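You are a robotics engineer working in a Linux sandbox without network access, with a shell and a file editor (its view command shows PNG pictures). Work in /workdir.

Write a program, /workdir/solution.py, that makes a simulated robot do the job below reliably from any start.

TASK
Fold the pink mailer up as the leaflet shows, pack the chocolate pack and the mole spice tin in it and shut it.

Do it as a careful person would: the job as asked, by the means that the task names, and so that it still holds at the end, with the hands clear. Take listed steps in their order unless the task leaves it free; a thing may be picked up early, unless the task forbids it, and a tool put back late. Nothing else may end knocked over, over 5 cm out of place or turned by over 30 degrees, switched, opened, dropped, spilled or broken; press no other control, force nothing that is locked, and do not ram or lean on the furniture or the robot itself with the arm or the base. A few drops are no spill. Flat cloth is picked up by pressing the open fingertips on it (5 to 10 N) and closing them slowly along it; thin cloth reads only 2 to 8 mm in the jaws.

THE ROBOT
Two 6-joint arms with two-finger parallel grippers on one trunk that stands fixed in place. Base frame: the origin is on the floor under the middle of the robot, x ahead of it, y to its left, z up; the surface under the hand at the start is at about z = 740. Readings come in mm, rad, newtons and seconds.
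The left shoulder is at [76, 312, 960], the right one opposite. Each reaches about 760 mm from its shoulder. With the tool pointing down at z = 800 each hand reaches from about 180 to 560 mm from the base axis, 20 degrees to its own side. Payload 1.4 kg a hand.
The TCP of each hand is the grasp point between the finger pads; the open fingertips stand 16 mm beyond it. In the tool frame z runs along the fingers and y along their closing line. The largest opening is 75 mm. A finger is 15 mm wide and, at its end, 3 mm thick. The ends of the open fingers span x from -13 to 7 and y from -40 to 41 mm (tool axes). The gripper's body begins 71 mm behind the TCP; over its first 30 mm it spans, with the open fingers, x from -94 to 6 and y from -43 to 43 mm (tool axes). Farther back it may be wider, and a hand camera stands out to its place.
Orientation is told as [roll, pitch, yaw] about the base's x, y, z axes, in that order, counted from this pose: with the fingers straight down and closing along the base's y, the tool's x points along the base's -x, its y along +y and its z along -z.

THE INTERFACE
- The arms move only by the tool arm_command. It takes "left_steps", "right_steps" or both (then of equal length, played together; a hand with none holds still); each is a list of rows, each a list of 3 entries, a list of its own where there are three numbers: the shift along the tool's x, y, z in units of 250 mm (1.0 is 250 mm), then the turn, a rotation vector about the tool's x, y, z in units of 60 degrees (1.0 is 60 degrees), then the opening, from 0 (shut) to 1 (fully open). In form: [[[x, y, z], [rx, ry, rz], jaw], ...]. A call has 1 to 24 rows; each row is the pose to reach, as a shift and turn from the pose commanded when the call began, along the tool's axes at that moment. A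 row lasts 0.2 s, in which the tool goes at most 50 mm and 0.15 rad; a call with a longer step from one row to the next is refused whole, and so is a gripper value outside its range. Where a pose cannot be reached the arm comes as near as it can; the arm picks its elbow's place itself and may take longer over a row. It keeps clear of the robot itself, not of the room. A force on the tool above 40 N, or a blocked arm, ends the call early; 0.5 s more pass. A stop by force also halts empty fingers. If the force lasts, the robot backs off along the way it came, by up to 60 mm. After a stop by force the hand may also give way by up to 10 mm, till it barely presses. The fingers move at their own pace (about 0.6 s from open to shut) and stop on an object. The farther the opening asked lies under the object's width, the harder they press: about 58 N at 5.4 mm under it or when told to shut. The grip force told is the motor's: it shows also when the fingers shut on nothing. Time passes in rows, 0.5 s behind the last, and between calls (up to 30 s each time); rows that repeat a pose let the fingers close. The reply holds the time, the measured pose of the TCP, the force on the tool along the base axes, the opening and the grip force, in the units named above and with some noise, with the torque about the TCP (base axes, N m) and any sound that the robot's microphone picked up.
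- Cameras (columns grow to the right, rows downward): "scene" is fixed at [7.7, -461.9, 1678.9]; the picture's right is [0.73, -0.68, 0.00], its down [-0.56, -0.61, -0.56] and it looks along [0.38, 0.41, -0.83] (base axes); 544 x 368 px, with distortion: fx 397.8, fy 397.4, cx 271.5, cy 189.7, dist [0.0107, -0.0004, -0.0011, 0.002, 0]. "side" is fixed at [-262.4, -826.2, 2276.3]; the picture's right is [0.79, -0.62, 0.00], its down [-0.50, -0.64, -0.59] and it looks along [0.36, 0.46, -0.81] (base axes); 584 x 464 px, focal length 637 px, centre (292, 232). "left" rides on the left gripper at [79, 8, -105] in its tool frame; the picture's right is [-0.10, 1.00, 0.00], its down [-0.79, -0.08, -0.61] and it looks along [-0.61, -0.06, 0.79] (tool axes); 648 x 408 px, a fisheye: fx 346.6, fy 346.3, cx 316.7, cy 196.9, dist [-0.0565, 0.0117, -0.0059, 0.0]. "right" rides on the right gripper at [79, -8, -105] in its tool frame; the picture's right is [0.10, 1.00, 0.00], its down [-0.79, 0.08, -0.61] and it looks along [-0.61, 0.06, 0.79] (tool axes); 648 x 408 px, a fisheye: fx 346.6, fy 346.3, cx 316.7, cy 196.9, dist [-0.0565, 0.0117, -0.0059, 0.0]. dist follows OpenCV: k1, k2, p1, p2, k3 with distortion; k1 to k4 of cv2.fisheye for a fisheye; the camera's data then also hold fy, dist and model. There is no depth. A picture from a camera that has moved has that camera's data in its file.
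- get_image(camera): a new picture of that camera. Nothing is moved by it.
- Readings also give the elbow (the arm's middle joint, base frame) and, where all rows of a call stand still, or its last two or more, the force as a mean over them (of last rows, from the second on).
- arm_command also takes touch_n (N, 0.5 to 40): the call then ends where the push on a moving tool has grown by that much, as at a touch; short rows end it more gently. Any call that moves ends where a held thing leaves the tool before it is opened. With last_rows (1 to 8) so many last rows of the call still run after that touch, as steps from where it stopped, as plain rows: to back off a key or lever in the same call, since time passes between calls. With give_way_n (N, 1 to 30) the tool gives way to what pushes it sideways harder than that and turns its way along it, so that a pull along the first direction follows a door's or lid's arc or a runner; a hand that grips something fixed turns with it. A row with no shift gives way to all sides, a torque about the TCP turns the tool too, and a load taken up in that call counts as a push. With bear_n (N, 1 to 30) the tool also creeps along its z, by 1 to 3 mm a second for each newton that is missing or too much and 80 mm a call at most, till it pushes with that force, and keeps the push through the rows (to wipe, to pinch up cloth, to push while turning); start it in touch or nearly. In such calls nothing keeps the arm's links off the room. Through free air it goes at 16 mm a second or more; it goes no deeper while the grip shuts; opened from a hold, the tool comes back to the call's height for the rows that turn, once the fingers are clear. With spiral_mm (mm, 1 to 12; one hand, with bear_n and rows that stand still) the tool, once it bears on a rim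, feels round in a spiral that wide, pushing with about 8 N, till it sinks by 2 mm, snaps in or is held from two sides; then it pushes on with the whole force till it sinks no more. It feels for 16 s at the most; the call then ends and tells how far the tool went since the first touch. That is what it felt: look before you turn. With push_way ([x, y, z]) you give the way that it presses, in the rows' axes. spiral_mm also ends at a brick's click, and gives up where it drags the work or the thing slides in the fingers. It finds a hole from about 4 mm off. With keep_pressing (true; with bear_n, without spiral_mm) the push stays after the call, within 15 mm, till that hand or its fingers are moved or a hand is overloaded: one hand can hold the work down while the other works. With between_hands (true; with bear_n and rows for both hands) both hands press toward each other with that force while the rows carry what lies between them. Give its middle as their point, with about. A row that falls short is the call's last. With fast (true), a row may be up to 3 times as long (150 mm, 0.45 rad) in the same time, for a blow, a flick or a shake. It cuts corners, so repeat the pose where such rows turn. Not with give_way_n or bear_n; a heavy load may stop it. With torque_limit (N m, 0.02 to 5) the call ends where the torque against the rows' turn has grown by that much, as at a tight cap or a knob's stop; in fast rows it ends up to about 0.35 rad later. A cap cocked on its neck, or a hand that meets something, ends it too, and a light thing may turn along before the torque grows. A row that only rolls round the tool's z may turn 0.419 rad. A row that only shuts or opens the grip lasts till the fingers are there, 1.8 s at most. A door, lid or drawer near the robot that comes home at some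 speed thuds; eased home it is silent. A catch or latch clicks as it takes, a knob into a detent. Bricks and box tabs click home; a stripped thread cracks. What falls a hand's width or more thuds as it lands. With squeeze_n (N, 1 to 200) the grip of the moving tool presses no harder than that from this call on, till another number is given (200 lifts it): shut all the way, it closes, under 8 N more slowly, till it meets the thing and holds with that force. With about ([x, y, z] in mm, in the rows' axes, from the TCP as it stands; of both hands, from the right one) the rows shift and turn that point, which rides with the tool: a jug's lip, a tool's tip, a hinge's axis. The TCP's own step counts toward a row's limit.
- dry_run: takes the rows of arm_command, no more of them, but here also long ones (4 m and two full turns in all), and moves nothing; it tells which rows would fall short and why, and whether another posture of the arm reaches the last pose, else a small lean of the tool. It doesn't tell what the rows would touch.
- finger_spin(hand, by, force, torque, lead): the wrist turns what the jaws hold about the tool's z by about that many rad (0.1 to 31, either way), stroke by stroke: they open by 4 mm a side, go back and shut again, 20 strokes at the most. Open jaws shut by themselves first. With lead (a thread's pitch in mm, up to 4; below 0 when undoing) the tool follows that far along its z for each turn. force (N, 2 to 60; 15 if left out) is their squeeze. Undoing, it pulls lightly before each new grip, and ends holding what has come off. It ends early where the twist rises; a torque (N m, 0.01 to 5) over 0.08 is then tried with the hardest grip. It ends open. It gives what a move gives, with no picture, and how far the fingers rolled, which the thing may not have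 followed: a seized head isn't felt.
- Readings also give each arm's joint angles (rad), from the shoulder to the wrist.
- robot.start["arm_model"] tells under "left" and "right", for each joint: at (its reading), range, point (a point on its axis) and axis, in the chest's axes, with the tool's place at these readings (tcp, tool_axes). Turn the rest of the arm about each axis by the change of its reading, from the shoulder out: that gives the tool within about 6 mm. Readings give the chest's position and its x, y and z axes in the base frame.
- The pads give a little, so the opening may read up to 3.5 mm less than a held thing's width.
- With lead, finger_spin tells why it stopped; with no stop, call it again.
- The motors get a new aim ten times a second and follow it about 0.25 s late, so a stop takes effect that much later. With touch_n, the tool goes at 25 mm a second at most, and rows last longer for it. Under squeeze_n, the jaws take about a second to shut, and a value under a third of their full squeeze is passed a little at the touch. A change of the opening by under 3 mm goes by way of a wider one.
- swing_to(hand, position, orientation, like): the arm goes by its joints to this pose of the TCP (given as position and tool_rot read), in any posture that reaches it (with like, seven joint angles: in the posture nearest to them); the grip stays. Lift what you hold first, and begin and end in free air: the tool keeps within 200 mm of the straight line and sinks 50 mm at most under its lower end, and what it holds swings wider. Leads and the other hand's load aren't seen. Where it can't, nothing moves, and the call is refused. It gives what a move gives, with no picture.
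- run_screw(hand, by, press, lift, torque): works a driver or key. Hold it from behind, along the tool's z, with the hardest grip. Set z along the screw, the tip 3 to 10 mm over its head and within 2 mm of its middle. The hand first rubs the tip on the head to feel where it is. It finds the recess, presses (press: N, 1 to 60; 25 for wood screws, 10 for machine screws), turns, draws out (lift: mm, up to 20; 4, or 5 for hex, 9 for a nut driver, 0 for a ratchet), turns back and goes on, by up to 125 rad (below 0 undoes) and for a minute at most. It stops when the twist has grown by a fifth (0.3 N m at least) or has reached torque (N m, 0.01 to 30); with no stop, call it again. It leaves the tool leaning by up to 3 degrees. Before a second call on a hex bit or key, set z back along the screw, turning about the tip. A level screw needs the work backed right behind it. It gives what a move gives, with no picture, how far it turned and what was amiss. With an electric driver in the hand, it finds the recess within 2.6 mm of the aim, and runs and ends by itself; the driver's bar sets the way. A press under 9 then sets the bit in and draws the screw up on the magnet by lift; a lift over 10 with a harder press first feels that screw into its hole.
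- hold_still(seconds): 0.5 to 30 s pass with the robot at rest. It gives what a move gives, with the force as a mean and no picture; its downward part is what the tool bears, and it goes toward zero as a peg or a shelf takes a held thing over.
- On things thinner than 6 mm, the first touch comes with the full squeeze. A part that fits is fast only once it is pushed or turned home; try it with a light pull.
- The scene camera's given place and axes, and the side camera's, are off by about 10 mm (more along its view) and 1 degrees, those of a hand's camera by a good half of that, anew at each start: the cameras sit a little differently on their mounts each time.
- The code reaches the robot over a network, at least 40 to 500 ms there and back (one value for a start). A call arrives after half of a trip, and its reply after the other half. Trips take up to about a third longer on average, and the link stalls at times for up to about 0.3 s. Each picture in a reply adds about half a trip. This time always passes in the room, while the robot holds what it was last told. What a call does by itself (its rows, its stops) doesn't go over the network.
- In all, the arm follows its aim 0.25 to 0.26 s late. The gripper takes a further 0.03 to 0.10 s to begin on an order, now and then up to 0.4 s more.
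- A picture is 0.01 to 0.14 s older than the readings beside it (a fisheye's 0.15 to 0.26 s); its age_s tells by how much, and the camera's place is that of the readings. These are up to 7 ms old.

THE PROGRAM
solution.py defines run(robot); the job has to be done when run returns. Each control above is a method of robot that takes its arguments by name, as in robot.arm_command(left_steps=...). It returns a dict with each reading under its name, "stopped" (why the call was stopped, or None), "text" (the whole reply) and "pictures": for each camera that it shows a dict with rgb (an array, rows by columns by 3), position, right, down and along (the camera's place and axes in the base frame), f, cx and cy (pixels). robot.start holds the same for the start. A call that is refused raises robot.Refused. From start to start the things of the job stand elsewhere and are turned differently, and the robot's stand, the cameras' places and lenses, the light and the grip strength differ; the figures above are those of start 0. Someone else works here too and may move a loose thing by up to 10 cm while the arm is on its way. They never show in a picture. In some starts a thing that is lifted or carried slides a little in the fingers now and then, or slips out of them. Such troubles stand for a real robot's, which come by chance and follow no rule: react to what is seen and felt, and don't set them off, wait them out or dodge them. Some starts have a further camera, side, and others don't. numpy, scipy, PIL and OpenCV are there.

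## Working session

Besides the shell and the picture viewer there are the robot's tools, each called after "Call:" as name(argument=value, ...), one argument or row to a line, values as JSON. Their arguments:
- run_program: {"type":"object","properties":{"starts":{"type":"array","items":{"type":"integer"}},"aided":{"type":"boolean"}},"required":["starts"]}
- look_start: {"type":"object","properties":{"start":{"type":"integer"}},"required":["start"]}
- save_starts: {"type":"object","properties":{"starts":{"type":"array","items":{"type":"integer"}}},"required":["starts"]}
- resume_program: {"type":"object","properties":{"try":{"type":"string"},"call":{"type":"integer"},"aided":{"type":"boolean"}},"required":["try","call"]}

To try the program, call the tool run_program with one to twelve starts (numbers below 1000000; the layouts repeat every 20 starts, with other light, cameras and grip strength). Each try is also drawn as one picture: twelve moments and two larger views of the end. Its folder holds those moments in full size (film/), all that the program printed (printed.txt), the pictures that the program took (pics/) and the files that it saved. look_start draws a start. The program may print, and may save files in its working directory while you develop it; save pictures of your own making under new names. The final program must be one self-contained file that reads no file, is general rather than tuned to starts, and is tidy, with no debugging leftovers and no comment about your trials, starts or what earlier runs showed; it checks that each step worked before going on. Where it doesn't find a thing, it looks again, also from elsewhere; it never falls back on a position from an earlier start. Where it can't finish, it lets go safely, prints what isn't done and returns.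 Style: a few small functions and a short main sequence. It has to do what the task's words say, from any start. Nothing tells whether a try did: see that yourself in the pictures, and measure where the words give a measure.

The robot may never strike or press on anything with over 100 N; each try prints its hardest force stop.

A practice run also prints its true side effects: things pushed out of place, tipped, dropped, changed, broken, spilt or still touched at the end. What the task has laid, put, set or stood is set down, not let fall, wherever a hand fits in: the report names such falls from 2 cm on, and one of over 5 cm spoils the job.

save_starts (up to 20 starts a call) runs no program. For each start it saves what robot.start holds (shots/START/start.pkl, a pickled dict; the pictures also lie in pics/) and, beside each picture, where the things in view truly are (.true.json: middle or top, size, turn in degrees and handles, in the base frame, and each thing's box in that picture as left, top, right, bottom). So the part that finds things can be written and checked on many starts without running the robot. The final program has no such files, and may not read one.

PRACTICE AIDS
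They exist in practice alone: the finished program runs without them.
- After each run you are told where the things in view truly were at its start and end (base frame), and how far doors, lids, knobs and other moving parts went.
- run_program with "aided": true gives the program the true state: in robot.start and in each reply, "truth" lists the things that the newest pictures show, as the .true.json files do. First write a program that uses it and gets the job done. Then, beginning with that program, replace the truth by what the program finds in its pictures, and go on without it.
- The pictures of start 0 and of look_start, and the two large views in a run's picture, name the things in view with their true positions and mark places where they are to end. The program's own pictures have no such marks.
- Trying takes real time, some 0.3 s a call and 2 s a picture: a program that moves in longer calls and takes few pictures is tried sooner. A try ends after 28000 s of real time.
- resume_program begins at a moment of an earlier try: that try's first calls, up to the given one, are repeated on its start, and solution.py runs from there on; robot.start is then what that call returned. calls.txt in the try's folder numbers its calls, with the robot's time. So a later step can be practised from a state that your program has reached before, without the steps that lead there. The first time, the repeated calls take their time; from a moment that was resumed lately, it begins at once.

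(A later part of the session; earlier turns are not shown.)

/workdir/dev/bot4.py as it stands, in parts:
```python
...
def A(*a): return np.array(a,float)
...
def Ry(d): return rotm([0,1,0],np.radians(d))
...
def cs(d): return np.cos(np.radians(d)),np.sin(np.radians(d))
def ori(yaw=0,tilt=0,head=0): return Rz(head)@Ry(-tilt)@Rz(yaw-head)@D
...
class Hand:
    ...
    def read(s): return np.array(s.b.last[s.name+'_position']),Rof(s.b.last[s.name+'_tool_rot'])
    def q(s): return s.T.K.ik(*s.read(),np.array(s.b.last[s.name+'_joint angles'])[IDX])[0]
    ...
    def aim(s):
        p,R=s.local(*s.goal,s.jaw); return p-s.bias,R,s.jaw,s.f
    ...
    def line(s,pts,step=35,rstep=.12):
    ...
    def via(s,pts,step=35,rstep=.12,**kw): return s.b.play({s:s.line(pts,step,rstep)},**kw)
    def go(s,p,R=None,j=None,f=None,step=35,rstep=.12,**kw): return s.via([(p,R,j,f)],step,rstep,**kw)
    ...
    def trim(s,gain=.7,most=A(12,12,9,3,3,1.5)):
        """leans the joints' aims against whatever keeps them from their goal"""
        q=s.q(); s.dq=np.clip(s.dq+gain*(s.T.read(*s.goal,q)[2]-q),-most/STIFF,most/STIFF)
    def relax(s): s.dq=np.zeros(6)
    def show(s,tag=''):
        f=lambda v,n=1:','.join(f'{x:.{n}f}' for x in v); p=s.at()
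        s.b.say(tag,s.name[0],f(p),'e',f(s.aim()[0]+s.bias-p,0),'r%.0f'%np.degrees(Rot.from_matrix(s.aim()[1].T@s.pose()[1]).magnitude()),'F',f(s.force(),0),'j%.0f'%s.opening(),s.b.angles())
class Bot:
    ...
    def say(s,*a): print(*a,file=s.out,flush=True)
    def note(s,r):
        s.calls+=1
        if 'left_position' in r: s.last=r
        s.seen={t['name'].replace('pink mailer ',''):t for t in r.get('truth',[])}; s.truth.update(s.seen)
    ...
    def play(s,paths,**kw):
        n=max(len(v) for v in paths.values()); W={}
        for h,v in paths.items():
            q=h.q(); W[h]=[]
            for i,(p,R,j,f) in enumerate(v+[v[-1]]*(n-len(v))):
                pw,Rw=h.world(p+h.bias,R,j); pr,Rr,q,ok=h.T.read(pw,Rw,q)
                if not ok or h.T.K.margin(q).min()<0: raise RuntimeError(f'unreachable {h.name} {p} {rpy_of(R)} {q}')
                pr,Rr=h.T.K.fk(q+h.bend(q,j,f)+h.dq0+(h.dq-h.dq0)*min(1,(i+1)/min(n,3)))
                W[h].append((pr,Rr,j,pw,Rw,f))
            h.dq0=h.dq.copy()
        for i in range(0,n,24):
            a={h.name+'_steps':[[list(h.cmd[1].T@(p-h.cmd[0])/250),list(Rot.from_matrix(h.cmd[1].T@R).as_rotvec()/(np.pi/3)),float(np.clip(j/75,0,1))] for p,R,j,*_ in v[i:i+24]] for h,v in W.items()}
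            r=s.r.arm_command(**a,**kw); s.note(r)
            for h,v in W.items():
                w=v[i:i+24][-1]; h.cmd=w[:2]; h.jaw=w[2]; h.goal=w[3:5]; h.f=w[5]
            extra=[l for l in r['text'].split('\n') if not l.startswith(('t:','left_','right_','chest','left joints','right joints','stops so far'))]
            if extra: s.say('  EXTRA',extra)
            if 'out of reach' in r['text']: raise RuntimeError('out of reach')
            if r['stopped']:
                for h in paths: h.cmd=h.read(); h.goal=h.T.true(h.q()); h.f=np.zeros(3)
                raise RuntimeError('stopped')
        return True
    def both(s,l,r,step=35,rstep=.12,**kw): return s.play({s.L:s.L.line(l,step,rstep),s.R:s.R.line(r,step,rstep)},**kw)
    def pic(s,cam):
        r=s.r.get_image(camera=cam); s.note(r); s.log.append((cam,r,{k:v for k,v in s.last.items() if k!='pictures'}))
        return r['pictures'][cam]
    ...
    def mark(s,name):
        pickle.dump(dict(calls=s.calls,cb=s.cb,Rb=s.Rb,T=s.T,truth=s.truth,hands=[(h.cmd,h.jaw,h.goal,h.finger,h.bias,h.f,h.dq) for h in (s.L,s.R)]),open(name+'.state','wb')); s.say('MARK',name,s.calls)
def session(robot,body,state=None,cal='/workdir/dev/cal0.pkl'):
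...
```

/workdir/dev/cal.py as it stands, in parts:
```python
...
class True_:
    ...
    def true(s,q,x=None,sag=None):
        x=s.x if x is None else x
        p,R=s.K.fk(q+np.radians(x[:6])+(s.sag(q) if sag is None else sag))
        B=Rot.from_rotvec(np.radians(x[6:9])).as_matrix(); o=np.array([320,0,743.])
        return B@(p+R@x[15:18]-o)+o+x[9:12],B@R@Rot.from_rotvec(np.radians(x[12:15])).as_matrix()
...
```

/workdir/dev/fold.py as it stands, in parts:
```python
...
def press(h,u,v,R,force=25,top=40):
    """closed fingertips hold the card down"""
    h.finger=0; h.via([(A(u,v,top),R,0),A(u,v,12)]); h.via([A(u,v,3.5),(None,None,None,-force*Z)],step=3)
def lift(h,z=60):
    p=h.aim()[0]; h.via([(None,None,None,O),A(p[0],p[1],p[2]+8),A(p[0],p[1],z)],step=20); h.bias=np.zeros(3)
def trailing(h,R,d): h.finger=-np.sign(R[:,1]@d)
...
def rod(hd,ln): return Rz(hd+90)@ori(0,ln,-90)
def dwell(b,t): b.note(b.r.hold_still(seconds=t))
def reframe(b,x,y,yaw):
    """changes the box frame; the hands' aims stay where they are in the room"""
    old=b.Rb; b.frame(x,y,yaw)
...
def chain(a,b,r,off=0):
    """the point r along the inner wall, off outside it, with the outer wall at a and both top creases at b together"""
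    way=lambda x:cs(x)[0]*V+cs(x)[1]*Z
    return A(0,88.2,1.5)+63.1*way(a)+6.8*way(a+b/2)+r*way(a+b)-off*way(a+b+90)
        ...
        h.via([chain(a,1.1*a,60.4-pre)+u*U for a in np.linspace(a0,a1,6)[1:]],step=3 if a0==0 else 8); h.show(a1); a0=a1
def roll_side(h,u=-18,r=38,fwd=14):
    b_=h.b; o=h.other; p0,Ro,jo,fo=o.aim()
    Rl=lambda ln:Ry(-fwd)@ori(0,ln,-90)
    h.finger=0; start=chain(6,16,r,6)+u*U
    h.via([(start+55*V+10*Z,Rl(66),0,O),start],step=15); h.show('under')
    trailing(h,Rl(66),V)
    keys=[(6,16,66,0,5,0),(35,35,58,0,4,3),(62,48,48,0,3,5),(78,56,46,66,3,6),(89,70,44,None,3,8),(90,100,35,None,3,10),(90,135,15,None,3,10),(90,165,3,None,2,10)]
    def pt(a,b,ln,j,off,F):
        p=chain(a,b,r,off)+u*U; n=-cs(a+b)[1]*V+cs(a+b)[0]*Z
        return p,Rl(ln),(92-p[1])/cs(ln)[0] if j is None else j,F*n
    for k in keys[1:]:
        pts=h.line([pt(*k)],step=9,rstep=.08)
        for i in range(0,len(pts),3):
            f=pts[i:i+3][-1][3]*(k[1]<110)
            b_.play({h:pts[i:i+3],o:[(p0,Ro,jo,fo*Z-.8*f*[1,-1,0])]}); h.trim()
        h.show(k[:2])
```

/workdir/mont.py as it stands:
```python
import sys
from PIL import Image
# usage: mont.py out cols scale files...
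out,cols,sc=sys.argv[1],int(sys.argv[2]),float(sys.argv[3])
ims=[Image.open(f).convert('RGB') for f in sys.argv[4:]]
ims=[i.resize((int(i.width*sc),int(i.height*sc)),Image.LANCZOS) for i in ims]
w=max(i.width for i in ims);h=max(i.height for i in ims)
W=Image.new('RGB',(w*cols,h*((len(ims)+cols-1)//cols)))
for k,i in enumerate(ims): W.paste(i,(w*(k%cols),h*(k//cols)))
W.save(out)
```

Call:
resume_program(
  try="040_start0",
  call=154,
  aided=true,
)

```text
start 0: the program ran to its end; ended at 337 s after 12 calls; force stops 1, the hardest at 43 N; side effects: gift box is still touched; gift box left inner is still touched; picture: runs/041_start0/film.png
truly, at the start (base frame, mm): pink mailer middle [318.0, 10.0, 741.0], turned -92.0 degrees; chocolate pack middle [591.0, 195.0, 750.0], turned -7.0 degrees; pink mailer inside top [322.0, 10.0, 743.0], turned -92.0 degrees; mole spice tin middle [509.0, -191.0, 750.0], turned -144.0 degrees; masa trough middle [531.0, -632.0, 752.0], turned -82.0 degrees; pink mailer left inner wall middle [323.0, 199.0, 741.0], turned to -0.0 degrees (shut 90.0, open 0.0); pink mailer right inner wall middle [313.0, -179.0, 741.0], turned to -0.0 degrees (shut 90.0, open 0.0); crank grip middle [705.0, -535.0, 767.0], turned -90.0 degrees; pink mailer left wall top middle [323.0, 165.0, 741.0], turned to -0.0 degrees (shut 90.0, open 0.0); pink mailer right wall top middle [314.0, -145.0, 741.0], turned to -0.0 degrees (shut 90.0, open 0.0); pink mailer left outer wall middle [322.0, 130.0, 741.0], turned to -0.0 degrees (shut 90.0, open 0.0)
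truly, at the end (base frame, mm): pink mailer middle [429.0, 2.0, 741.0], turned -91.0 degrees; pink mailer inside top [433.0, 2.0, 743.0], turned -91.0 degrees; mole spice tin middle [509.0, -191.0, 750.0], turned -144.0 degrees; pink mailer left wall top middle [430.0, 76.0, 806.0], turned to 37.3 degrees (shut 90.0, open 0.0); pink mailer left inner wall middle [429.0, 53.0, 831.0], turned to -7.5 degrees (shut 90.0, open 0.0); pink mailer left outer wall middle [430.0, 84.0, 773.0], turned to 101.2 degrees (shut 90.0, open 0.0); pink mailer left front ear middle [383.0, 72.0, 775.0], turned to 136.7 degrees (shut 90.0, open 0.0); pink mailer front wall middle [367.0, 3.0, 771.0], turned to 71.4 degrees (shut 90.0, open 0.0); pink mailer back wall middle [491.0, 1.0, 771.0], turned to 68.9 degrees (shut 90.0, open 0.0); pink mailer left back ear middle [476.0, 71.0, 776.0], turned to 132.0 degrees (shut 90.0, open 0.0); pink mailer right outer wall middle [426.0, -118.0, 742.0], turned to 0.1 degrees (shut 90.0, open 0.0); pink mailer right front ear middle [362.0, -104.0, 769.0], turned to -8.3 degrees (shut 90.0, open 0.0); pink mailer right back ear middle [490.0, -106.0, 769.0], turned to -3.9 degrees (shut 90.0, open 0.0); pink mailer left lid wing middle [524.0, 100.0, 846.0], turned to 9.4 degrees (shut 90.0, open 0.0); pink mailer right wall top middle [426.0, -152.0, 742.0], turned to 0.3 degrees (shut 90.0, open 0.0); pink mailer lid middle [526.0, 1.0, 845.0], turned to -6.3 degrees (shut 90.0, open 0.0)
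truly, parts that move: pink mailer left inner wall turns from 90 (shut) to 0 (open) degrees: -0 at the start, -7.5 to 14.5 on the way, -7.5 at the end; pink mailer right inner wall turns from 90 (shut) to 0 (open) degrees: -0 at the start, -0 to -0 on the way, -0 at the end; pink mailer left wall top turns from 90 (shut) to 0 (open) degrees: -0 at the start, -0 to 43.5 on the way, 37.3 at the end; pink mailer right wall top turns from 90 (shut) to 0 (open) degrees: -0 at the start, -0 to 0.4 on the way, 0.3 at the end; pink mailer left outer wall turns from 90 (shut) to 0 (open) degrees: -0 at the start, -0 to 101.2 on the way, 101.2 at the end; pink mailer front wall turns from 90 (shut) to 0 (open) degrees: 79.7 at the start, 71.4 to 79.9 on the way, 71.4 at the end; pink mailer back wall turns from 90 (shut) to 0 (open) degrees: 69.4 at the start, 68.9 to 92.8 on the way, 68.9 at the end; pink mailer left back ear turns from 90 (shut) to 0 (open) degrees: 79 at the start, 72.5 to 167.2 on the way, 132 at the end
```

```bash
cd /workdir; d=$(ls -d runs/* | tail -1); echo $d; cat $d/out.txt; python3 mont.py /tmp/m.png 2 1 $(ls $d/pics/*.png | tail -2)
```

```text
runs/041_start0
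under l -18.1,195.8,17.0 e 0,0,1 r0 F 3,2,-3 j0 BW=71 FW=80 LBE=99 LFE=87 LOW=9 LWT=20 lid=-6 RBE=-4 RFE=-8 box=-1,1,1/-1/t0
(35, 35) l -18.1,160.0,78.5 e 0,2,-1 r0 F 1,2,-4 j0 LIW=5 LLW=9 LOW=33 LWT=32
(62, 48) l -19.0,108.4,99.3 e 1,1,1 r0 F -0,2,-2 j0 LIW=8 LOW=62 LWT=37 box=-1,2,1/-1/t0
(78, 56) l -17.9,76.8,98.9 e -0,-1,0 r0 F -2,1,3 j66 LIW=7 LOW=80
(89, 70) l -17.9,58.4,86.3 e -0,-6,0 r1 F 1,16,14 j57 LBE=102 LFE=115 LIW=-1 LOW=94 LWT=43
  EXTRA ['stopped in row 3 (left hand): the force on the tool passed its limit at 43 N (the readings are from after the stop); the commanded pose is now the measured one']
RuntimeError('stopped') ['body:5', 'roll_side:94', 'play:93']
ls: cannot access 'runs/041_start0/pics/*.png': No such file or directory
Traceback (most recent call last):
  File "/workdir/mont.py", line 7, in <module>
    w=max(i.width for i in ims);h=max(i.height for i in ims)
ValueError: max() iterable argument is empty
```

View /tmp/m.png

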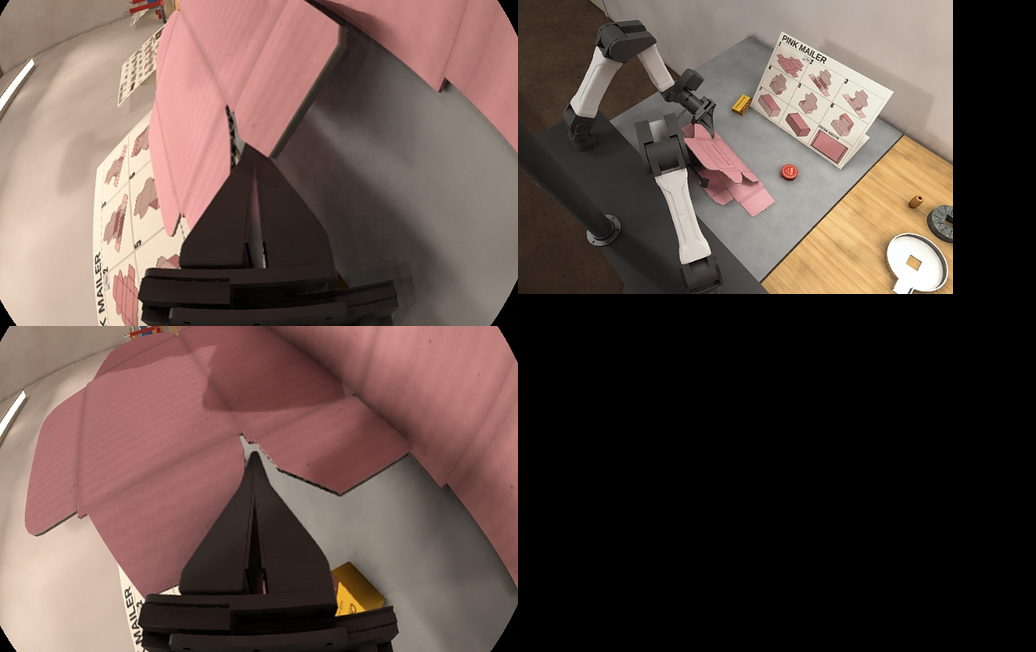

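```bash
cd /workdir; cat > solution.py <<'E'
import sys; sys.path.insert(0,'/workdir/dev')
from fold import *
def body(b):
    L,R=b.L,b.R
    lift(R,25); press(R,-5,25,Ry(-25)@ori(0,22,-90),20,top=25); R.show('hold'); b.mark('held')
    roll_side(L); b.pic('left'); b.pic('right'); b.mark('rolled')
def run(robot): session(robot,body,'040_start0/lscoop')
E
cat > last.sh <<'E'
#!/bin/bash
# prints the newest run's log; with a number, makes a montage of its last pictures
cd /workdir; d=$(ls -d runs/* | tail -1); echo $d; cat $d/out.txt; rm -f /tmp/m.png
if [ -n "$1" ]; then f=$(ls $d/pics/*.png 2>/dev/null | tail -$1); [ -z "$f" ] && f=$(ls $d/film/*.png | tail -1); python3 mont.py /tmp/m.png ${2:-2} ${3:-1} $f; fi
E
chmod +x last.sh
```

```text
(no output)
```

Call:
resume_program(
  try="040_start0",
  call=154,
  aided=true,
)

```text
start 0: the program ran to its end; ended at 352 s after 20 calls; force stops 0; side effects: gift box is still touched; gift box left inner is still touched; picture: runs/042_start0/film.png
truly, at the start (base frame, mm): pink mailer middle [318.0, 10.0, 741.0], turned -92.0 degrees; chocolate pack middle [591.0, 195.0, 750.0], turned -7.0 degrees; pink mailer inside top [322.0, 10.0, 743.0], turned -92.0 degrees; mole spice tin middle [509.0, -191.0, 750.0], turned -144.0 degrees; masa trough middle [531.0, -632.0, 752.0], turned -82.0 degrees; pink mailer left inner wall middle [323.0, 199.0, 741.0], turned to -0.0 degrees (shut 90.0, open 0.0); pink mailer right inner wall middle [313.0, -179.0, 741.0], turned to -0.0 degrees (shut 90.0, open 0.0); crank grip middle [705.0, -535.0, 767.0], turned -90.0 degrees; pink mailer left wall top middle [323.0, 165.0, 741.0], turned to -0.0 degrees (shut 90.0, open 0.0); pink mailer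 right wall top middle [314.0, -145.0, 741.0], turned to -0.0 degrees (shut 90.0, open 0.0); pink mailer left outer wall middle [322.0, 130.0, 741.0], turned to -0.0 degrees (shut 90.0, open 0.0)
truly, at the end (base frame, mm): pink mailer middle [429.0, 3.0, 741.0], turned -91.0 degrees; pink mailer inside top [433.0, 3.0, 743.0], turned -91.0 degrees; mole spice tin middle [509.0, -191.0, 750.0], turned -144.0 degrees; pink mailer left inner wall middle [431.0, 75.0, 779.0], turned to 97.5 degrees (shut 90.0, open 0.0); pink mailer left wall top middle [431.0, 90.0, 806.0], turned to 61.8 degrees (shut 90.0, open 0.0); pink mailer left outer wall middle [431.0, 92.0, 773.0], turned to 88.9 degrees (shut 90.0, open 0.0); pink mailer left front ear middle [396.0, 89.0, 775.0], turned to 89.2 degrees (shut 90.0, open 0.0); pink mailer left back ear middle [472.0, 88.0, 778.0], turned to 89.0 degrees (shut 90.0, open 0.0); pink mailer front wall middle [372.0, 4.0, 772.0], turned to 79.7 degrees (shut 90.0, open 0.0); pink mailer back wall middle [492.0, 2.0, 771.0], turned to 69.3 degrees (shut 90.0, open 0.0); pink mailer right outer wall middle [427.0, -117.0, 742.0], turned to 0.1 degrees (shut 90.0, open 0.0); pink mailer right front ear middle [367.0, -103.0, 770.0], turned to -8.3 degrees (shut 90.0, open 0.0); pink mailer right back ear middle [491.0, -105.0, 769.0], turned to -3.9 degrees (shut 90.0, open 0.0); pink mailer left lid wing middle [524.0, 101.0, 847.0], turned to 9.4 degrees (shut 90.0, open 0.0); pink mailer right wall top middle [426.0, -152.0, 742.0], turned to 0.3 degrees (shut 90.0, open 0.0); pink mailer lid middle [526.0, 1.0, 845.0], turned to -6.3 degrees (shut 90.0, open 0.0)
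truly, parts that move: pink mailer left inner wall turns from 90 (shut) to 0 (open) degrees: -0 at the start, -0.1 to 97.5 on the way, 97.5 at the end; pink mailer right inner wall turns from 90 (shut) to 0 (open) degrees: -0 at the start, -0 to -0 on the way, -0 at the end; pink mailer left wall top turns from 90 (shut) to 0 (open) degrees: -0 at the start, -0 to 69.3 on the way, 61.8 at the end; pink mailer right wall top turns from 90 (shut) to 0 (open) degrees: -0 at the start, -0 to 0.3 on the way, 0.3 at the end; pink mailer left outer wall turns from 90 (shut) to 0 (open) degrees: -0 at the start, -0 to 93.5 on the way, 88.9 at the end; pink mailer front wall turns from 90 (shut) to 0 (open) degrees: 79.9 at the start, 79.7 to 79.9 on the way, 79.7 at the end; pink mailer back wall turns from 90 (shut) to 0 (open) degrees: 70.8 at the start, 69.3 to 70.8 on the way, 69.3 at the end; pink mailer right outer wall turns from 90 (shut) to 0 (open) degrees: 0.1 at the start, 0.1 to 0.1 on the way, 0.1 at the end
```

```bash
/workdir/last.sh 2
```

```text
runs/042_start0
hold r -8.4,27.7,0.3 e 3,-3,3 r1 F -5,4,24 j0 BW=71 FW=80 LBE=99 LFE=87 LOW=9 LWT=20 lid=-6 RBE=-4 RFE=-8 box=-1,1,1/-1/t0
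MARK held 157
under l -19.0,196.5,16.4 e 1,-1,2 r0 F 2,1,-3 j0 box=-1,2,1/-1/t0
(35, 35) l -18.9,161.5,77.8 e 1,0,-1 r1 F 3,2,-3 j0 LIW=5 LLW=9 LOW=32 LWT=32
(62, 48) l -18.6,108.3,99.9 e 1,1,1 r0 F 2,2,-1 j0 LIW=7 LOW=62 LWT=36
(78, 56) l -17.9,76.8,98.5 e -0,-1,1 r0 F -0,1,3 j66 LOW=81 LWT=37
(89, 70) l -17.3,57.1,80.3 e -1,-5,6 r2 F -3,3,2 j56 LBE=102 LFE=109 LIW=10 LOW=94 LWT=51
(90, 100) l -17.5,51.1,61.3 e -1,-5,4 r1 F -3,2,5 j57 BW=70 LBE=104 LFE=105 LIW=30 LOW=93 LWT=69
(90, 135) l -16.9,58.4,40.8 e -1,-5,2 r1 F 4,-2,2 j40 LBE=94 LFE=92 LIW=72 LOW=90 LWT=66
(90, 165) l -15.4,72.1,33.7 e -3,-2,-5 r0 F -3,0,4 j22 BW=69 LBE=89 LFE=89 LIW=97 LOW=89 LWT=62
MARK rolled 174
```

View /tmp/m.png

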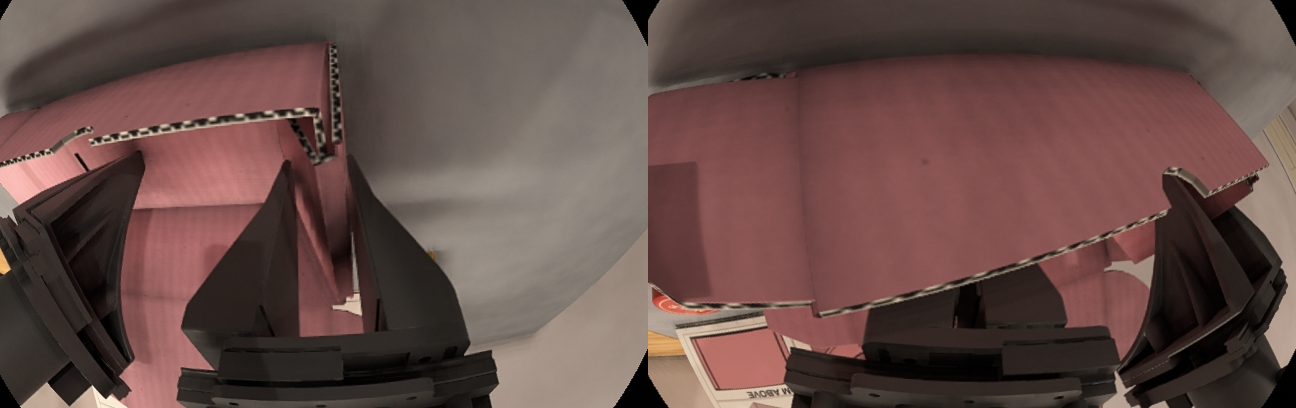

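```bash
cd /workdir; cat > solution.py <<'E'
import sys; sys.path.insert(0,'/workdir/dev')
from fold import *
def body(b):
    L,R=b.L,b.R
    L.finger=0; L.relax(); Rl=Ry(-14)@ori(0,0,-90)
    L.go(A(-16,83,30),Rl,20,O); L.show('mid')
    for j in (15,11,0):
        L.go(A(-16,84.5,30),Rl,j); dwell(b,.6); L.show(j); b.say(b.last['left_gripper_force'],b.last['text'][-120:] if 'sound' in b.last['text'] else '')
    b.pic('left')
    L.go(A(-16,84.5,30),Rl,30); dwell(b,1); L.show('open')
    L.go(A(-30,84.5,90)); L.show('up'); b.pic('left'); b.mark('lside')
def run(robot): session(robot,body,'042_start0/rolled')
E
```

```text
(no output)
```

Call:
resume_program(
  try="042_start0",
  call=174,
  aided=true,
)

```text
start 0: the program ran to its end; ended at 356 s after 2 calls; force stops 0; side effects: gift box is still touched; gift box left side is still touched; gift box left inner is still touched; picture: runs/043_start0/film.png
truly, at the start (base frame, mm): pink mailer middle [318.0, 10.0, 741.0], turned -92.0 degrees; chocolate pack middle [591.0, 195.0, 750.0], turned -7.0 degrees; pink mailer inside top [322.0, 10.0, 743.0], turned -92.0 degrees; mole spice tin middle [509.0, -191.0, 750.0], turned -144.0 degrees; masa trough middle [531.0, -632.0, 752.0], turned -82.0 degrees; pink mailer left inner wall middle [323.0, 199.0, 741.0], turned to -0.0 degrees (shut 90.0, open 0.0); pink mailer right inner wall middle [313.0, -179.0, 741.0], turned to -0.0 degrees (shut 90.0, open 0.0); crank grip middle [705.0, -535.0, 767.0], turned -90.0 degrees; pink mailer left wall top middle [323.0, 165.0, 741.0], turned to -0.0 degrees (shut 90.0, open 0.0); pink mailer right wall top middle [314.0, -145.0, 741.0], turned to -0.0 degrees (shut 90.0, open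 0.0); pink mailer left outer wall middle [322.0, 130.0, 741.0], turned to -0.0 degrees (shut 90.0, open 0.0)
truly, at the end (base frame, mm): pink mailer middle [430.0, 4.0, 741.0], turned -91.0 degrees; pink mailer inside top [434.0, 4.0, 743.0], turned -91.0 degrees; mole spice tin middle [509.0, -191.0, 750.0], turned -144.0 degrees; pink mailer left inner wall middle [431.0, 81.0, 779.0], turned to 119.4 degrees (shut 90.0, open 0.0); pink mailer left outer wall middle [431.0, 92.0, 773.0], turned to 90.1 degrees (shut 90.0, open 0.0); pink mailer left front ear middle [397.0, 90.0, 775.0], turned to 89.7 degrees (shut 90.0, open 0.0); pink mailer left wall top middle [431.0, 89.0, 807.0], turned to 49.0 degrees (shut 90.0, open 0.0); pink mailer left back ear middle [473.0, 88.0, 778.0], turned to 89.7 degrees (shut 90.0, open 0.0); pink mailer front wall middle [373.0, 5.0, 772.0], turned to 79.7 degrees (shut 90.0, open 0.0); pink mailer back wall middle [493.0, 3.0, 771.0], turned to 68.9 degrees (shut 90.0, open 0.0); pink mailer right outer wall middle [427.0, -116.0, 742.0], turned to 0.1 degrees (shut 90.0, open 0.0); pink mailer right front ear middle [367.0, -102.0, 770.0], turned to -8.3 degrees (shut 90.0, open 0.0); pink mailer right back ear middle [491.0, -105.0, 769.0], turned to -3.9 degrees (shut 90.0, open 0.0); pink mailer left lid wing middle [525.0, 102.0, 846.0], turned to 9.4 degrees (shut 90.0, open 0.0); pink mailer right wall top middle [427.0, -151.0, 742.0], turned to 0.3 degrees (shut 90.0, open 0.0); pink mailer lid middle [527.0, 2.0, 845.0], turned to -6.3 degrees (shut 90.0, open 0.0)
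truly, parts that move: pink mailer left inner wall turns from 90 (shut) to 0 (open) degrees: -0 at the start, -0.1 to 119.5 on the way, 119.4 at the end; pink mailer right inner wall turns from 90 (shut) to 0 (open) degrees: -0 at the start, -0 to -0 on the way, -0 at the end; pink mailer left wall top turns from 90 (shut) to 0 (open) degrees: -0 at the start, -0 to 69.3 on the way, 49 at the end; pink mailer right wall top turns from 90 (shut) to 0 (open) degrees: -0 at the start, -0 to 0.3 on the way, 0.3 at the end; pink mailer left outer wall turns from 90 (shut) to 0 (open) degrees: -0 at the start, -0 to 93.5 on the way, 90.1 at the end; pink mailer front wall turns from 90 (shut) to 0 (open) degrees: 79.9 at the start, 79.7 to 79.9 on the way, 79.7 at the end; pink mailer back wall turns from 90 (shut) to 0 (open) degrees: 70.8 at the start, 68.9 to 70.8 on the way, 68.9 at the end; pink mailer right outer wall turns from 90 (shut) to 0 (open) degrees: 0.1 at the start, 0.1 to 0.1 on the way, 0.1 at the end
```

```bash
/workdir/last.sh 2
```

```text
runs/043_start0
mid l -15.1,81.3,31.9 e -1,3,-2 r1 F -1,-1,4 j20 BW=69 FW=80 LBE=89 LFE=89 LIW=108 LLW=9 LOW=89 LWT=54 lid=-6 RBE=-4 RFE=-8 box=-1,2,1/-1/t0
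  EXTRA ['stopped in row 1 (left hand): the held thing left the tool; the commanded pose is now the measured one']
RuntimeError('stopped') ['body:8', 'go:46', 'via:45', 'play:93']
```

View /tmp/m.png

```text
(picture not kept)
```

```bash
cd /workdir
python3 - <<'E'
s=open('dev/bot4.py').read()
a=s.index("        for i in range(0,n,24):"); e=s.index("    def both(")
s=s[:a]+'''        i=0; tries=0
        while i<n:
            a={h.name+'_steps':[[list(h.cmd[1].T@(p-h.cmd[0])/250),list(Rot.from_matrix(h.cmd[1].T@R).as_rotvec()/(np.pi/3)),float(np.clip(j/75,0,1))] for p,R,j,*_ in v[i:i+24]] for h,v in W.items()}
            r=s.r.arm_command(**a,**kw); s.note(r)
            for h,v in W.items():
                w=v[i:i+24][-1]; h.cmd=w[:2]; h.jaw=w[2]; h.goal=w[3:5]; h.f=w[5]
            extra=[l for l in r['text'].split('\\n') if not l.startswith(('t:','left_','right_','chest','left joints','right joints','stops so far'))]
            if extra: s.say('  EXTRA',[x[:150] for x in extra])
            if 'out of reach' in r['text']: raise RuntimeError('out of reach')
            if r['stopped']:
                for h in paths: h.cmd=h.read()
                if 'left the tool' in r['text'] and tries<6:
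                    tries+=1; i+=int(r['text'].split('stopped in row ')[1].split()[0])-1; continue
                for h in paths: h.goal=h.T.true(h.q()); h.f=np.zeros(3)
                raise RuntimeError('stopped')
            i+=24
        return True
'''+s[e:]
s=s.replace("def dwell","def dwell")
open('dev/bot4.py','w').write(s)
s=open('dev/fold.py').read()
s=s.replace("def dwell(b,t): b.note(b.r.hold_still(seconds=t))","def dwell(b,t):\n    r=b.r.hold_still(seconds=t); b.note(r)\n    if 'click' in r['text']: b.say('  CLICK')")
open('dev/fold.py','w').write(s)
E
cat > solution.py <<'E'
import sys; sys.path.insert(0,'/workdir/dev')
from fold import *
def body(b):
    L,R=b.L,b.R
    L.finger=0; L.relax(); Rl=Ry(-14)@ori(0,0,-90)
    L.go(A(-16,83,30),Rl,20,O); L.show('mid')
    L.go(A(-16,84.5,30),Rl,0); dwell(b,.6); L.show('shut'); b.say(b.last['left_gripper_force'],b.last['left_opening'],list(b.last)); b.mark('shut')
    b.pic('left')
    for f in (8,16,24):
        L.go(None,None,None,-f*Z); L.show(f)
    L.go(None,None,None,O)
    L.go(A(-16,84.5,30),Rl,30); dwell(b,1); L.show('open')
    L.go(A(-30,84.5,90)); L.show('up'); b.pic('left'); b.mark('lside')
def run(robot): session(robot,body,'042_start0/rolled')
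E
```

```text
(no output)
```

Call:
resume_program(
  try="042_start0",
  call=174,
  aided=true,
)

```text
start 0: the program ran to its end; ended at 370 s after 12 calls; force stops 0; side effects: gift box is still touched; picture: runs/044_start0/film.png
truly, at the start (base frame, mm): pink mailer middle [318.0, 10.0, 741.0], turned -92.0 degrees; chocolate pack middle [591.0, 195.0, 750.0], turned -7.0 degrees; pink mailer inside top [322.0, 10.0, 743.0], turned -92.0 degrees; mole spice tin middle [509.0, -191.0, 750.0], turned -144.0 degrees; masa trough middle [531.0, -632.0, 752.0], turned -82.0 degrees; pink mailer left inner wall middle [323.0, 199.0, 741.0], turned to -0.0 degrees (shut 90.0, open 0.0); pink mailer right inner wall middle [313.0, -179.0, 741.0], turned to -0.0 degrees (shut 90.0, open 0.0); crank grip middle [705.0, -535.0, 767.0], turned -90.0 degrees; pink mailer left wall top middle [323.0, 165.0, 741.0], turned to -0.0 degrees (shut 90.0, open 0.0); pink mailer right wall top middle [314.0, -145.0, 741.0], turned to -0.0 degrees (shut 90.0, open 0.0); pink mailer left outer wall middle [322.0, 130.0, 741.0], turned to -0.0 degrees (shut 90.0, open 0.0)
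truly, at the end (base frame, mm): pink mailer middle [430.0, 4.0, 741.0], turned -91.0 degrees; chocolate pack middle [604.0, 139.0, 750.0], turned 10.0 degrees; pink mailer inside top [434.0, 4.0, 743.0], turned -91.0 degrees; mole spice tin middle [509.0, -191.0, 750.0], turned -144.0 degrees; pink mailer left inner wall middle [432.0, 103.0, 808.0], turned to 72.3 degrees (shut 90.0, open 0.0); pink mailer front wall middle [372.0, 5.0, 772.0], turned to 79.7 degrees (shut 90.0, open 0.0); pink mailer left front ear middle [397.0, 91.0, 775.0], turned to 87.1 degrees (shut 90.0, open 0.0); pink mailer left wall top middle [432.0, 132.0, 794.0], turned to 35.8 degrees (shut 90.0, open 0.0); pink mailer back wall middle [493.0, 2.0, 771.0], turned to 67.7 degrees (shut 90.0, open 0.0); pink mailer left outer wall middle [432.0, 112.0, 766.0], turned to 50.9 degrees (shut 90.0, open 0.0); pink mailer right outer wall middle [427.0, -116.0, 742.0], turned to 0.1 degrees (shut 90.0, open 0.0); pink mailer right front ear middle [367.0, -102.0, 770.0], turned to -8.3 degrees (shut 90.0, open 0.0); pink mailer left back ear middle [473.0, 89.0, 778.0], turned to 87.5 degrees (shut 90.0, open 0.0); pink mailer right back ear middle [492.0, -105.0, 769.0], turned to -3.9 degrees (shut 90.0, open 0.0); pink mailer right wall top middle [426.0, -151.0, 742.0], turned to 0.3 degrees (shut 90.0, open 0.0); pink mailer left lid wing middle [527.0, 101.0, 845.0], turned to 9.4 degrees (shut 90.0, open 0.0)
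truly, parts that move: pink mailer left inner wall turns from 90 (shut) to 0 (open) degrees: -0 at the start, -0 to 122.7 on the way, 72.3 at the end; pink mailer right inner wall turns from 90 (shut) to 0 (open) degrees: -0 at the start, -0 to -0 on the way, -0 at the end; pink mailer left wall top turns from 90 (shut) to 0 (open) degrees: -0 at the start, -0 to 61.9 on the way, 35.8 at the end; pink mailer right wall top turns from 90 (shut) to 0 (open) degrees: -0 at the start, -0 to 0.3 on the way, 0.3 at the end; pink mailer left outer wall turns from 90 (shut) to 0 (open) degrees: -0 at the start, -0 to 90.4 on the way, 50.9 at the end; pink mailer left front ear turns from 90 (shut) to 0 (open) degrees: 89.2 at the start, 87.1 to 89.9 on the way, 87.1 at the end; pink mailer left back ear turns from 90 (shut) to 0 (open) degrees: 89 at the start, 87.5 to 90 on the way, 87.5 at the end; pink mailer front wall turns from 90 (shut) to 0 (open) degrees: 79.7 at the start, 79.7 to 79.7 on the way, 79.7 at the end
```

```bash
/workdir/last.sh 2
```

```text
runs/044_start0
mid l -15.1,81.5,31.9 e -1,2,-2 r1 F -1,-0,3 j20 BW=69 FW=80 LBE=89 LFE=89 LIW=108 LLW=9 LOW=89 LWT=54 lid=-6 RBE=-4 RFE=-8 box=-1,2,1/-1/t0
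shut l -15.2,86.0,30.4 e -1,-1,-1 r0 F -1,0,-1 j8 LBE=90 LFE=90 LIW=123 LOW=90 LWT=57
30.9 8.2 ['stopped', 'text', 't', 'left_position', 'left_tool_rot', 'left_wrist_force', 'left_mean force', 'left_wrist_torque', 'left_opening', 'left_gripper_force', 'left_joint angles', 'left_elbow', 'right_position', 'right_tool_rot', 'right_wrist_force', 'right_mean force', 'right_wrist_torque', 'right_opening', 'right_gripper_force', 'right_joint angles', 'right_elbow', 'chest position', 'chest axes', 'truth', 'pictures']
MARK shut 177
8 l -15.3,87.0,28.9 e -1,-2,1 r0 F -0,-0,9 j8 BW=68 LIW=122
16 l -16.2,86.6,28.2 e 0,-1,2 r1 F 2,-1,17 j8 box=-1,3,1/-1/t0
24 l -17.1,87.1,26.8 e 1,-2,3 r1 F 0,0,23 j8 LWT=58
open l -14.5,83.2,30.5 e -2,2,-1 r0 F -1,-0,0 j30 LBE=89 LFE=89 LIW=110 LOW=89 LWT=48
up l -30.2,85.1,89.8 e 0,0,0 r1 F 1,1,-3 j30 LBE=88 LFE=87 LIW=72 LOW=51 LWT=36 box=-0,3,1/-1/t0
MARK lside 186
```

View /tmp/m.png

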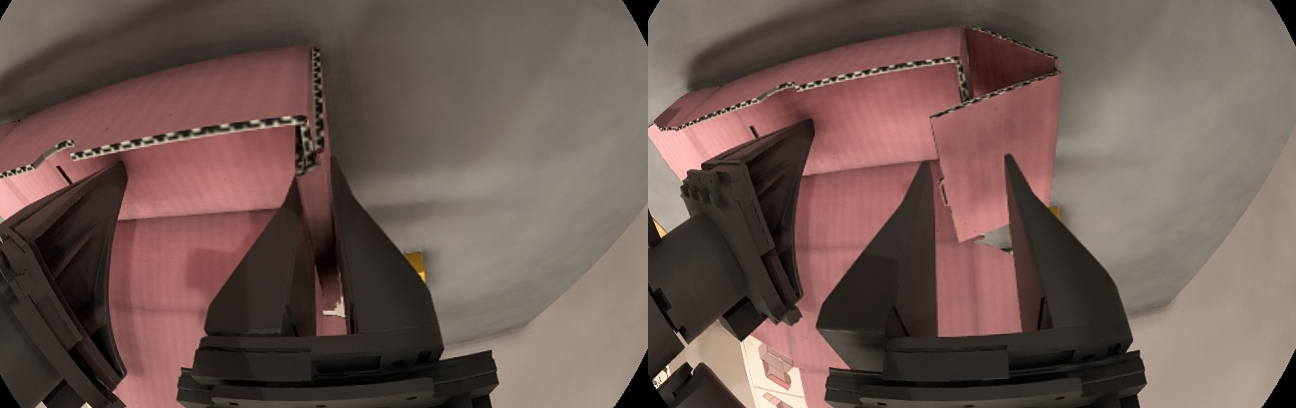

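```bash
cd /workdir
python3 - <<'E'
s=open('dev/fold.py').read()
s=s[:s.index("def roll_side")]+'''def roll_side(h,u=-18,fwd=14):
    b_=h.b; o=h.other; p0,Ro,jo,fo=o.aim()
    Rl=lambda ln:Ry(-fwd)@ori(0,ln,-90)
    h.finger=0; start=chain(6,16,30,6)+u*U
    h.via([(start+55*V+10*Z,Rl(66),0,O),start],step=15); h.show('under')
    trailing(h,Rl(66),V)
    keys=[(20,28,14,62,0,5,2),(62,45,14,48,0,3,4),(78,52,14,46,46,3,5),(88,70,14,44,None,3,7),(89,100,15,40,None,3,9),(89,120,17,32,None,3,9),(89,140,19,22,None,3,9),(90,165,22,6,None,2,8)]
    def pt(a,b,r,ln,j,off,F):
        p=chain(a,b,r,off)+u*U; n=-cs(a+b)[1]*V+cs(a+b)[0]*Z
        return p,Rl(ln),(91-p[1])/cs(ln)[0] if j is None else j,F*n
    for k in keys:
        pts=h.line([pt(*k)],step=9,rstep=.08)
        for i in range(0,len(pts),3):
            f=pts[i:i+3][-1][3]*(k[1]<110)
            b_.play({h:pts[i:i+3],o:[(p0,Ro,jo,fo*Z-.8*f*[1,-1,0])]}); h.trim()
        h.show(k[:2])
'''
open('dev/fold.py','w').write(s)
E
cat > solution.py <<'E'
import sys; sys.path.insert(0,'/workdir/dev')
from fold import *
def body(b):
    L,R=b.L,b.R
    roll_side(L); b.mark('rolled')
    L.finger=0; L.relax(); Rl=Ry(-14)@ori(0,0,-90)
    L.go(A(-17,83,45),Rl,15,O); L.show('mid')
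    L.go(A(-17,84.5,45),Rl,0,squeeze_n=10); dwell(b,.6); L.show('shut'); b.say(b.last['left_gripper_force'],b.last['left_opening'])
    for z,f in ((42,10),(35,18),(25,18),(15,18)):
        L.go(A(-17,84.5,z),None,None,-f*Z,step=4); L.show(z)
    b.pic('left')
    L.go(None,None,30,O); dwell(b,1); L.show('open')
    L.go(A(-30,84.5,90)); L.show('up'); b.pic('left'); b.mark('lside')
def run(robot): session(robot,body,'042_start0/held')
E
```

```text
(no output)
```

Call:
resume_program(
  try="042_start0",
  call=157,
  aided=true,
)

```text
start 0: the program ran to its end; ended at 360 s after 20 calls; force stops 1, the hardest at 43 N; side effects: gift box is still touched; gift box left side is still touched; gift box left inner is still touched; picture: runs/045_start0/film.png
truly, at the start (base frame, mm): pink mailer middle [318.0, 10.0, 741.0], turned -92.0 degrees; chocolate pack middle [591.0, 195.0, 750.0], turned -7.0 degrees; pink mailer inside top [322.0, 10.0, 743.0], turned -92.0 degrees; mole spice tin middle [509.0, -191.0, 750.0], turned -144.0 degrees; masa trough middle [531.0, -632.0, 752.0], turned -82.0 degrees; pink mailer left inner wall middle [323.0, 199.0, 741.0], turned to -0.0 degrees (shut 90.0, open 0.0); pink mailer right inner wall middle [313.0, -179.0, 741.0], turned to -0.0 degrees (shut 90.0, open 0.0); crank grip middle [705.0, -535.0, 767.0], turned -90.0 degrees; pink mailer left wall top middle [323.0, 165.0, 741.0], turned to -0.0 degrees (shut 90.0, open 0.0); pink mailer right wall top middle [314.0, -145.0, 741.0], turned to -0.0 degrees (shut 90.0, open 0.0); pink mailer left outer wall middle [322.0, 130.0, 741.0], turned to -0.0 degrees (shut 90.0, open 0.0)
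truly, at the end (base frame, mm): pink mailer middle [430.0, 4.0, 741.0], turned -91.0 degrees; pink mailer inside top [434.0, 4.0, 743.0], turned -91.0 degrees; mole spice tin middle [509.0, -191.0, 750.0], turned -144.0 degrees; pink mailer left wall top middle [431.0, 72.0, 799.0], turned to 137.6 degrees (shut 90.0, open 0.0); pink mailer left outer wall middle [431.0, 83.0, 772.0], turned to 107.0 degrees (shut 90.0, open 0.0); pink mailer left inner wall middle [431.0, 53.0, 771.0], turned to -10.5 degrees (shut 90.0, open 0.0); pink mailer left front ear middle [370.0, 68.0, 770.0], turned to 169.4 degrees (shut 90.0, open 0.0); pink mailer front wall middle [365.0, 5.0, 770.0], turned to 64.3 degrees (shut 90.0, open 0.0); pink mailer back wall middle [498.0, 3.0, 769.0], turned to 59.0 degrees (shut 90.0, open 0.0); pink mailer left back ear middle [494.0, 65.0, 770.0], turned to 168.2 degrees (shut 90.0, open 0.0); pink mailer right outer wall middle [428.0, -116.0, 742.0], turned to 0.1 degrees (shut 90.0, open 0.0); pink mailer right front ear middle [360.0, -102.0, 767.0], turned to -8.3 degrees (shut 90.0, open 0.0); pink mailer right back ear middle [496.0, -105.0, 766.0], turned to -3.9 degrees (shut 90.0, open 0.0); pink mailer right wall top middle [427.0, -151.0, 742.0], turned to 0.3 degrees (shut 90.0, open 0.0); pink mailer left lid wing middle [543.0, 102.0, 838.0], turned to 9.4 degrees (shut 90.0, open 0.0); pink mailer lid middle [544.0, 2.0, 835.0], turned to -6.0 degrees (shut 90.0, open 0.0)
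truly, parts that move: pink mailer left inner wall turns from 90 (shut) to 0 (open) degrees: -0 at the start, -10.5 to 3.9 on the way, -10.5 at the end; pink mailer right inner wall turns from 90 (shut) to 0 (open) degrees: -0 at the start, -0 to -0 on the way, -0 at the end; pink mailer left wall top turns from 90 (shut) to 0 (open) degrees: -0 at the start, -0 to 137.6 on the way, 137.6 at the end; pink mailer right wall top turns from 90 (shut) to 0 (open) degrees: -0 at the start, -0 to 0.3 on the way, 0.3 at the end; pink mailer left outer wall turns from 90 (shut) to 0 (open) degrees: -0 at the start, -0 to 110.5 on the way, 107 at the end; pink mailer front wall turns from 90 (shut) to 0 (open) degrees: 79.9 at the start, 61.9 to 79.9 on the way, 64.3 at the end; pink mailer back wall turns from 90 (shut) to 0 (open) degrees: 70.8 at the start, 58.3 to 70.8 on the way, 59 at the end; pink mailer right outer wall turns from 90 (shut) to 0 (open) degrees: 0.1 at the start, 0.1 to 0.1 on the way, 0.1 at the end
```

```bash
/workdir/last.sh 2
```

```text
runs/045_start0
under l -19.2,189.3,13.8 e 1,-1,1 r0 F 1,0,-2 j0 BW=71 FW=80 LBE=99 LFE=87 LOW=9 LWT=20 lid=-6 RBE=-4 RFE=-8 box=-1,2,1/-1/t0
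(20, 28) l -18.6,165.5,34.3 e 1,2,-1 r0 F 3,3,-3 j0 LIW=3 LLW=9 LOW=19 LWT=27
(62, 45) l -19.2,117.5,78.2 e 1,1,-0 r0 F 4,2,-2 j0 LOW=63
(78, 52) l -18.9,92.6,83.7 e 1,1,-1 r0 F -2,1,2 j47 LIW=4 LOW=80 LWT=31
(88, 70) l -17.7,80.9,71.9 e -0,-5,6 r1 F -2,4,3 j22 LFE=108 LIW=2 LOW=93 LWT=32
(89, 100) l -17.6,74.8,68.7 e -0,-5,1 r1 F -2,4,6 j29 FW=79 LBE=111 LFE=136 LOW=97 LWT=47
(89, 120) l -17.2,68.7,63.4 e -1,-1,-1 r1 F 1,1,8 j29 BW=69 FW=74 LBE=134 LFE=146 LOW=102 LWT=73
(89, 140) l -17.0,66.5,59.9 e -1,3,-5 r1 F 0,0,13 j26 BW=68 FW=69 LBE=144 LFE=145 LIW=-1 LOW=104 LWT=89
(90, 165) l -16.9,66.6,50.7 e -1,8,-6 r2 F -3,-2,25 j18 BW=62 FW=64 LBE=162 LFE=163 LIW=-6 LOW=110 LWT=124
MARK rolled 170
  EXTRA ['stopped in row 2 (left hand): the held thing left the tool; the commanded pose is now the measured one']
mid l -14.5,71.3,49.1 e -3,13,-4 r3 F -4,-2,5 j16 BW=58 FW=62 LBE=165 LFE=167 LIW=1 LOW=108 box=-0,3,1/-1/t0
shut l -14.7,73.2,49.4 e -2,12,-5 r3 F -1,-2,8 j14 BW=59 FW=63 LBE=168 LFE=169 LIW=-6 LOW=107 LWT=134
11.3 13.6
42 l -15.5,73.8,47.0 e -2,12,-5 r3 F -1,-3,22 j14 
35 l -19.2,75.8,40.2 e 2,10,-5 r3 F -2,-1,32 j14 FW=64 LIW=-8 LWT=135
  EXTRA ['stopped in row 3 (left hand): the force on the tool passed its limit at 43 N (the readings are from after the stop); the commanded pose is now the mea']
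RuntimeError('stopped') ['body:10', 'go:46', 'via:45', 'play:97']
```

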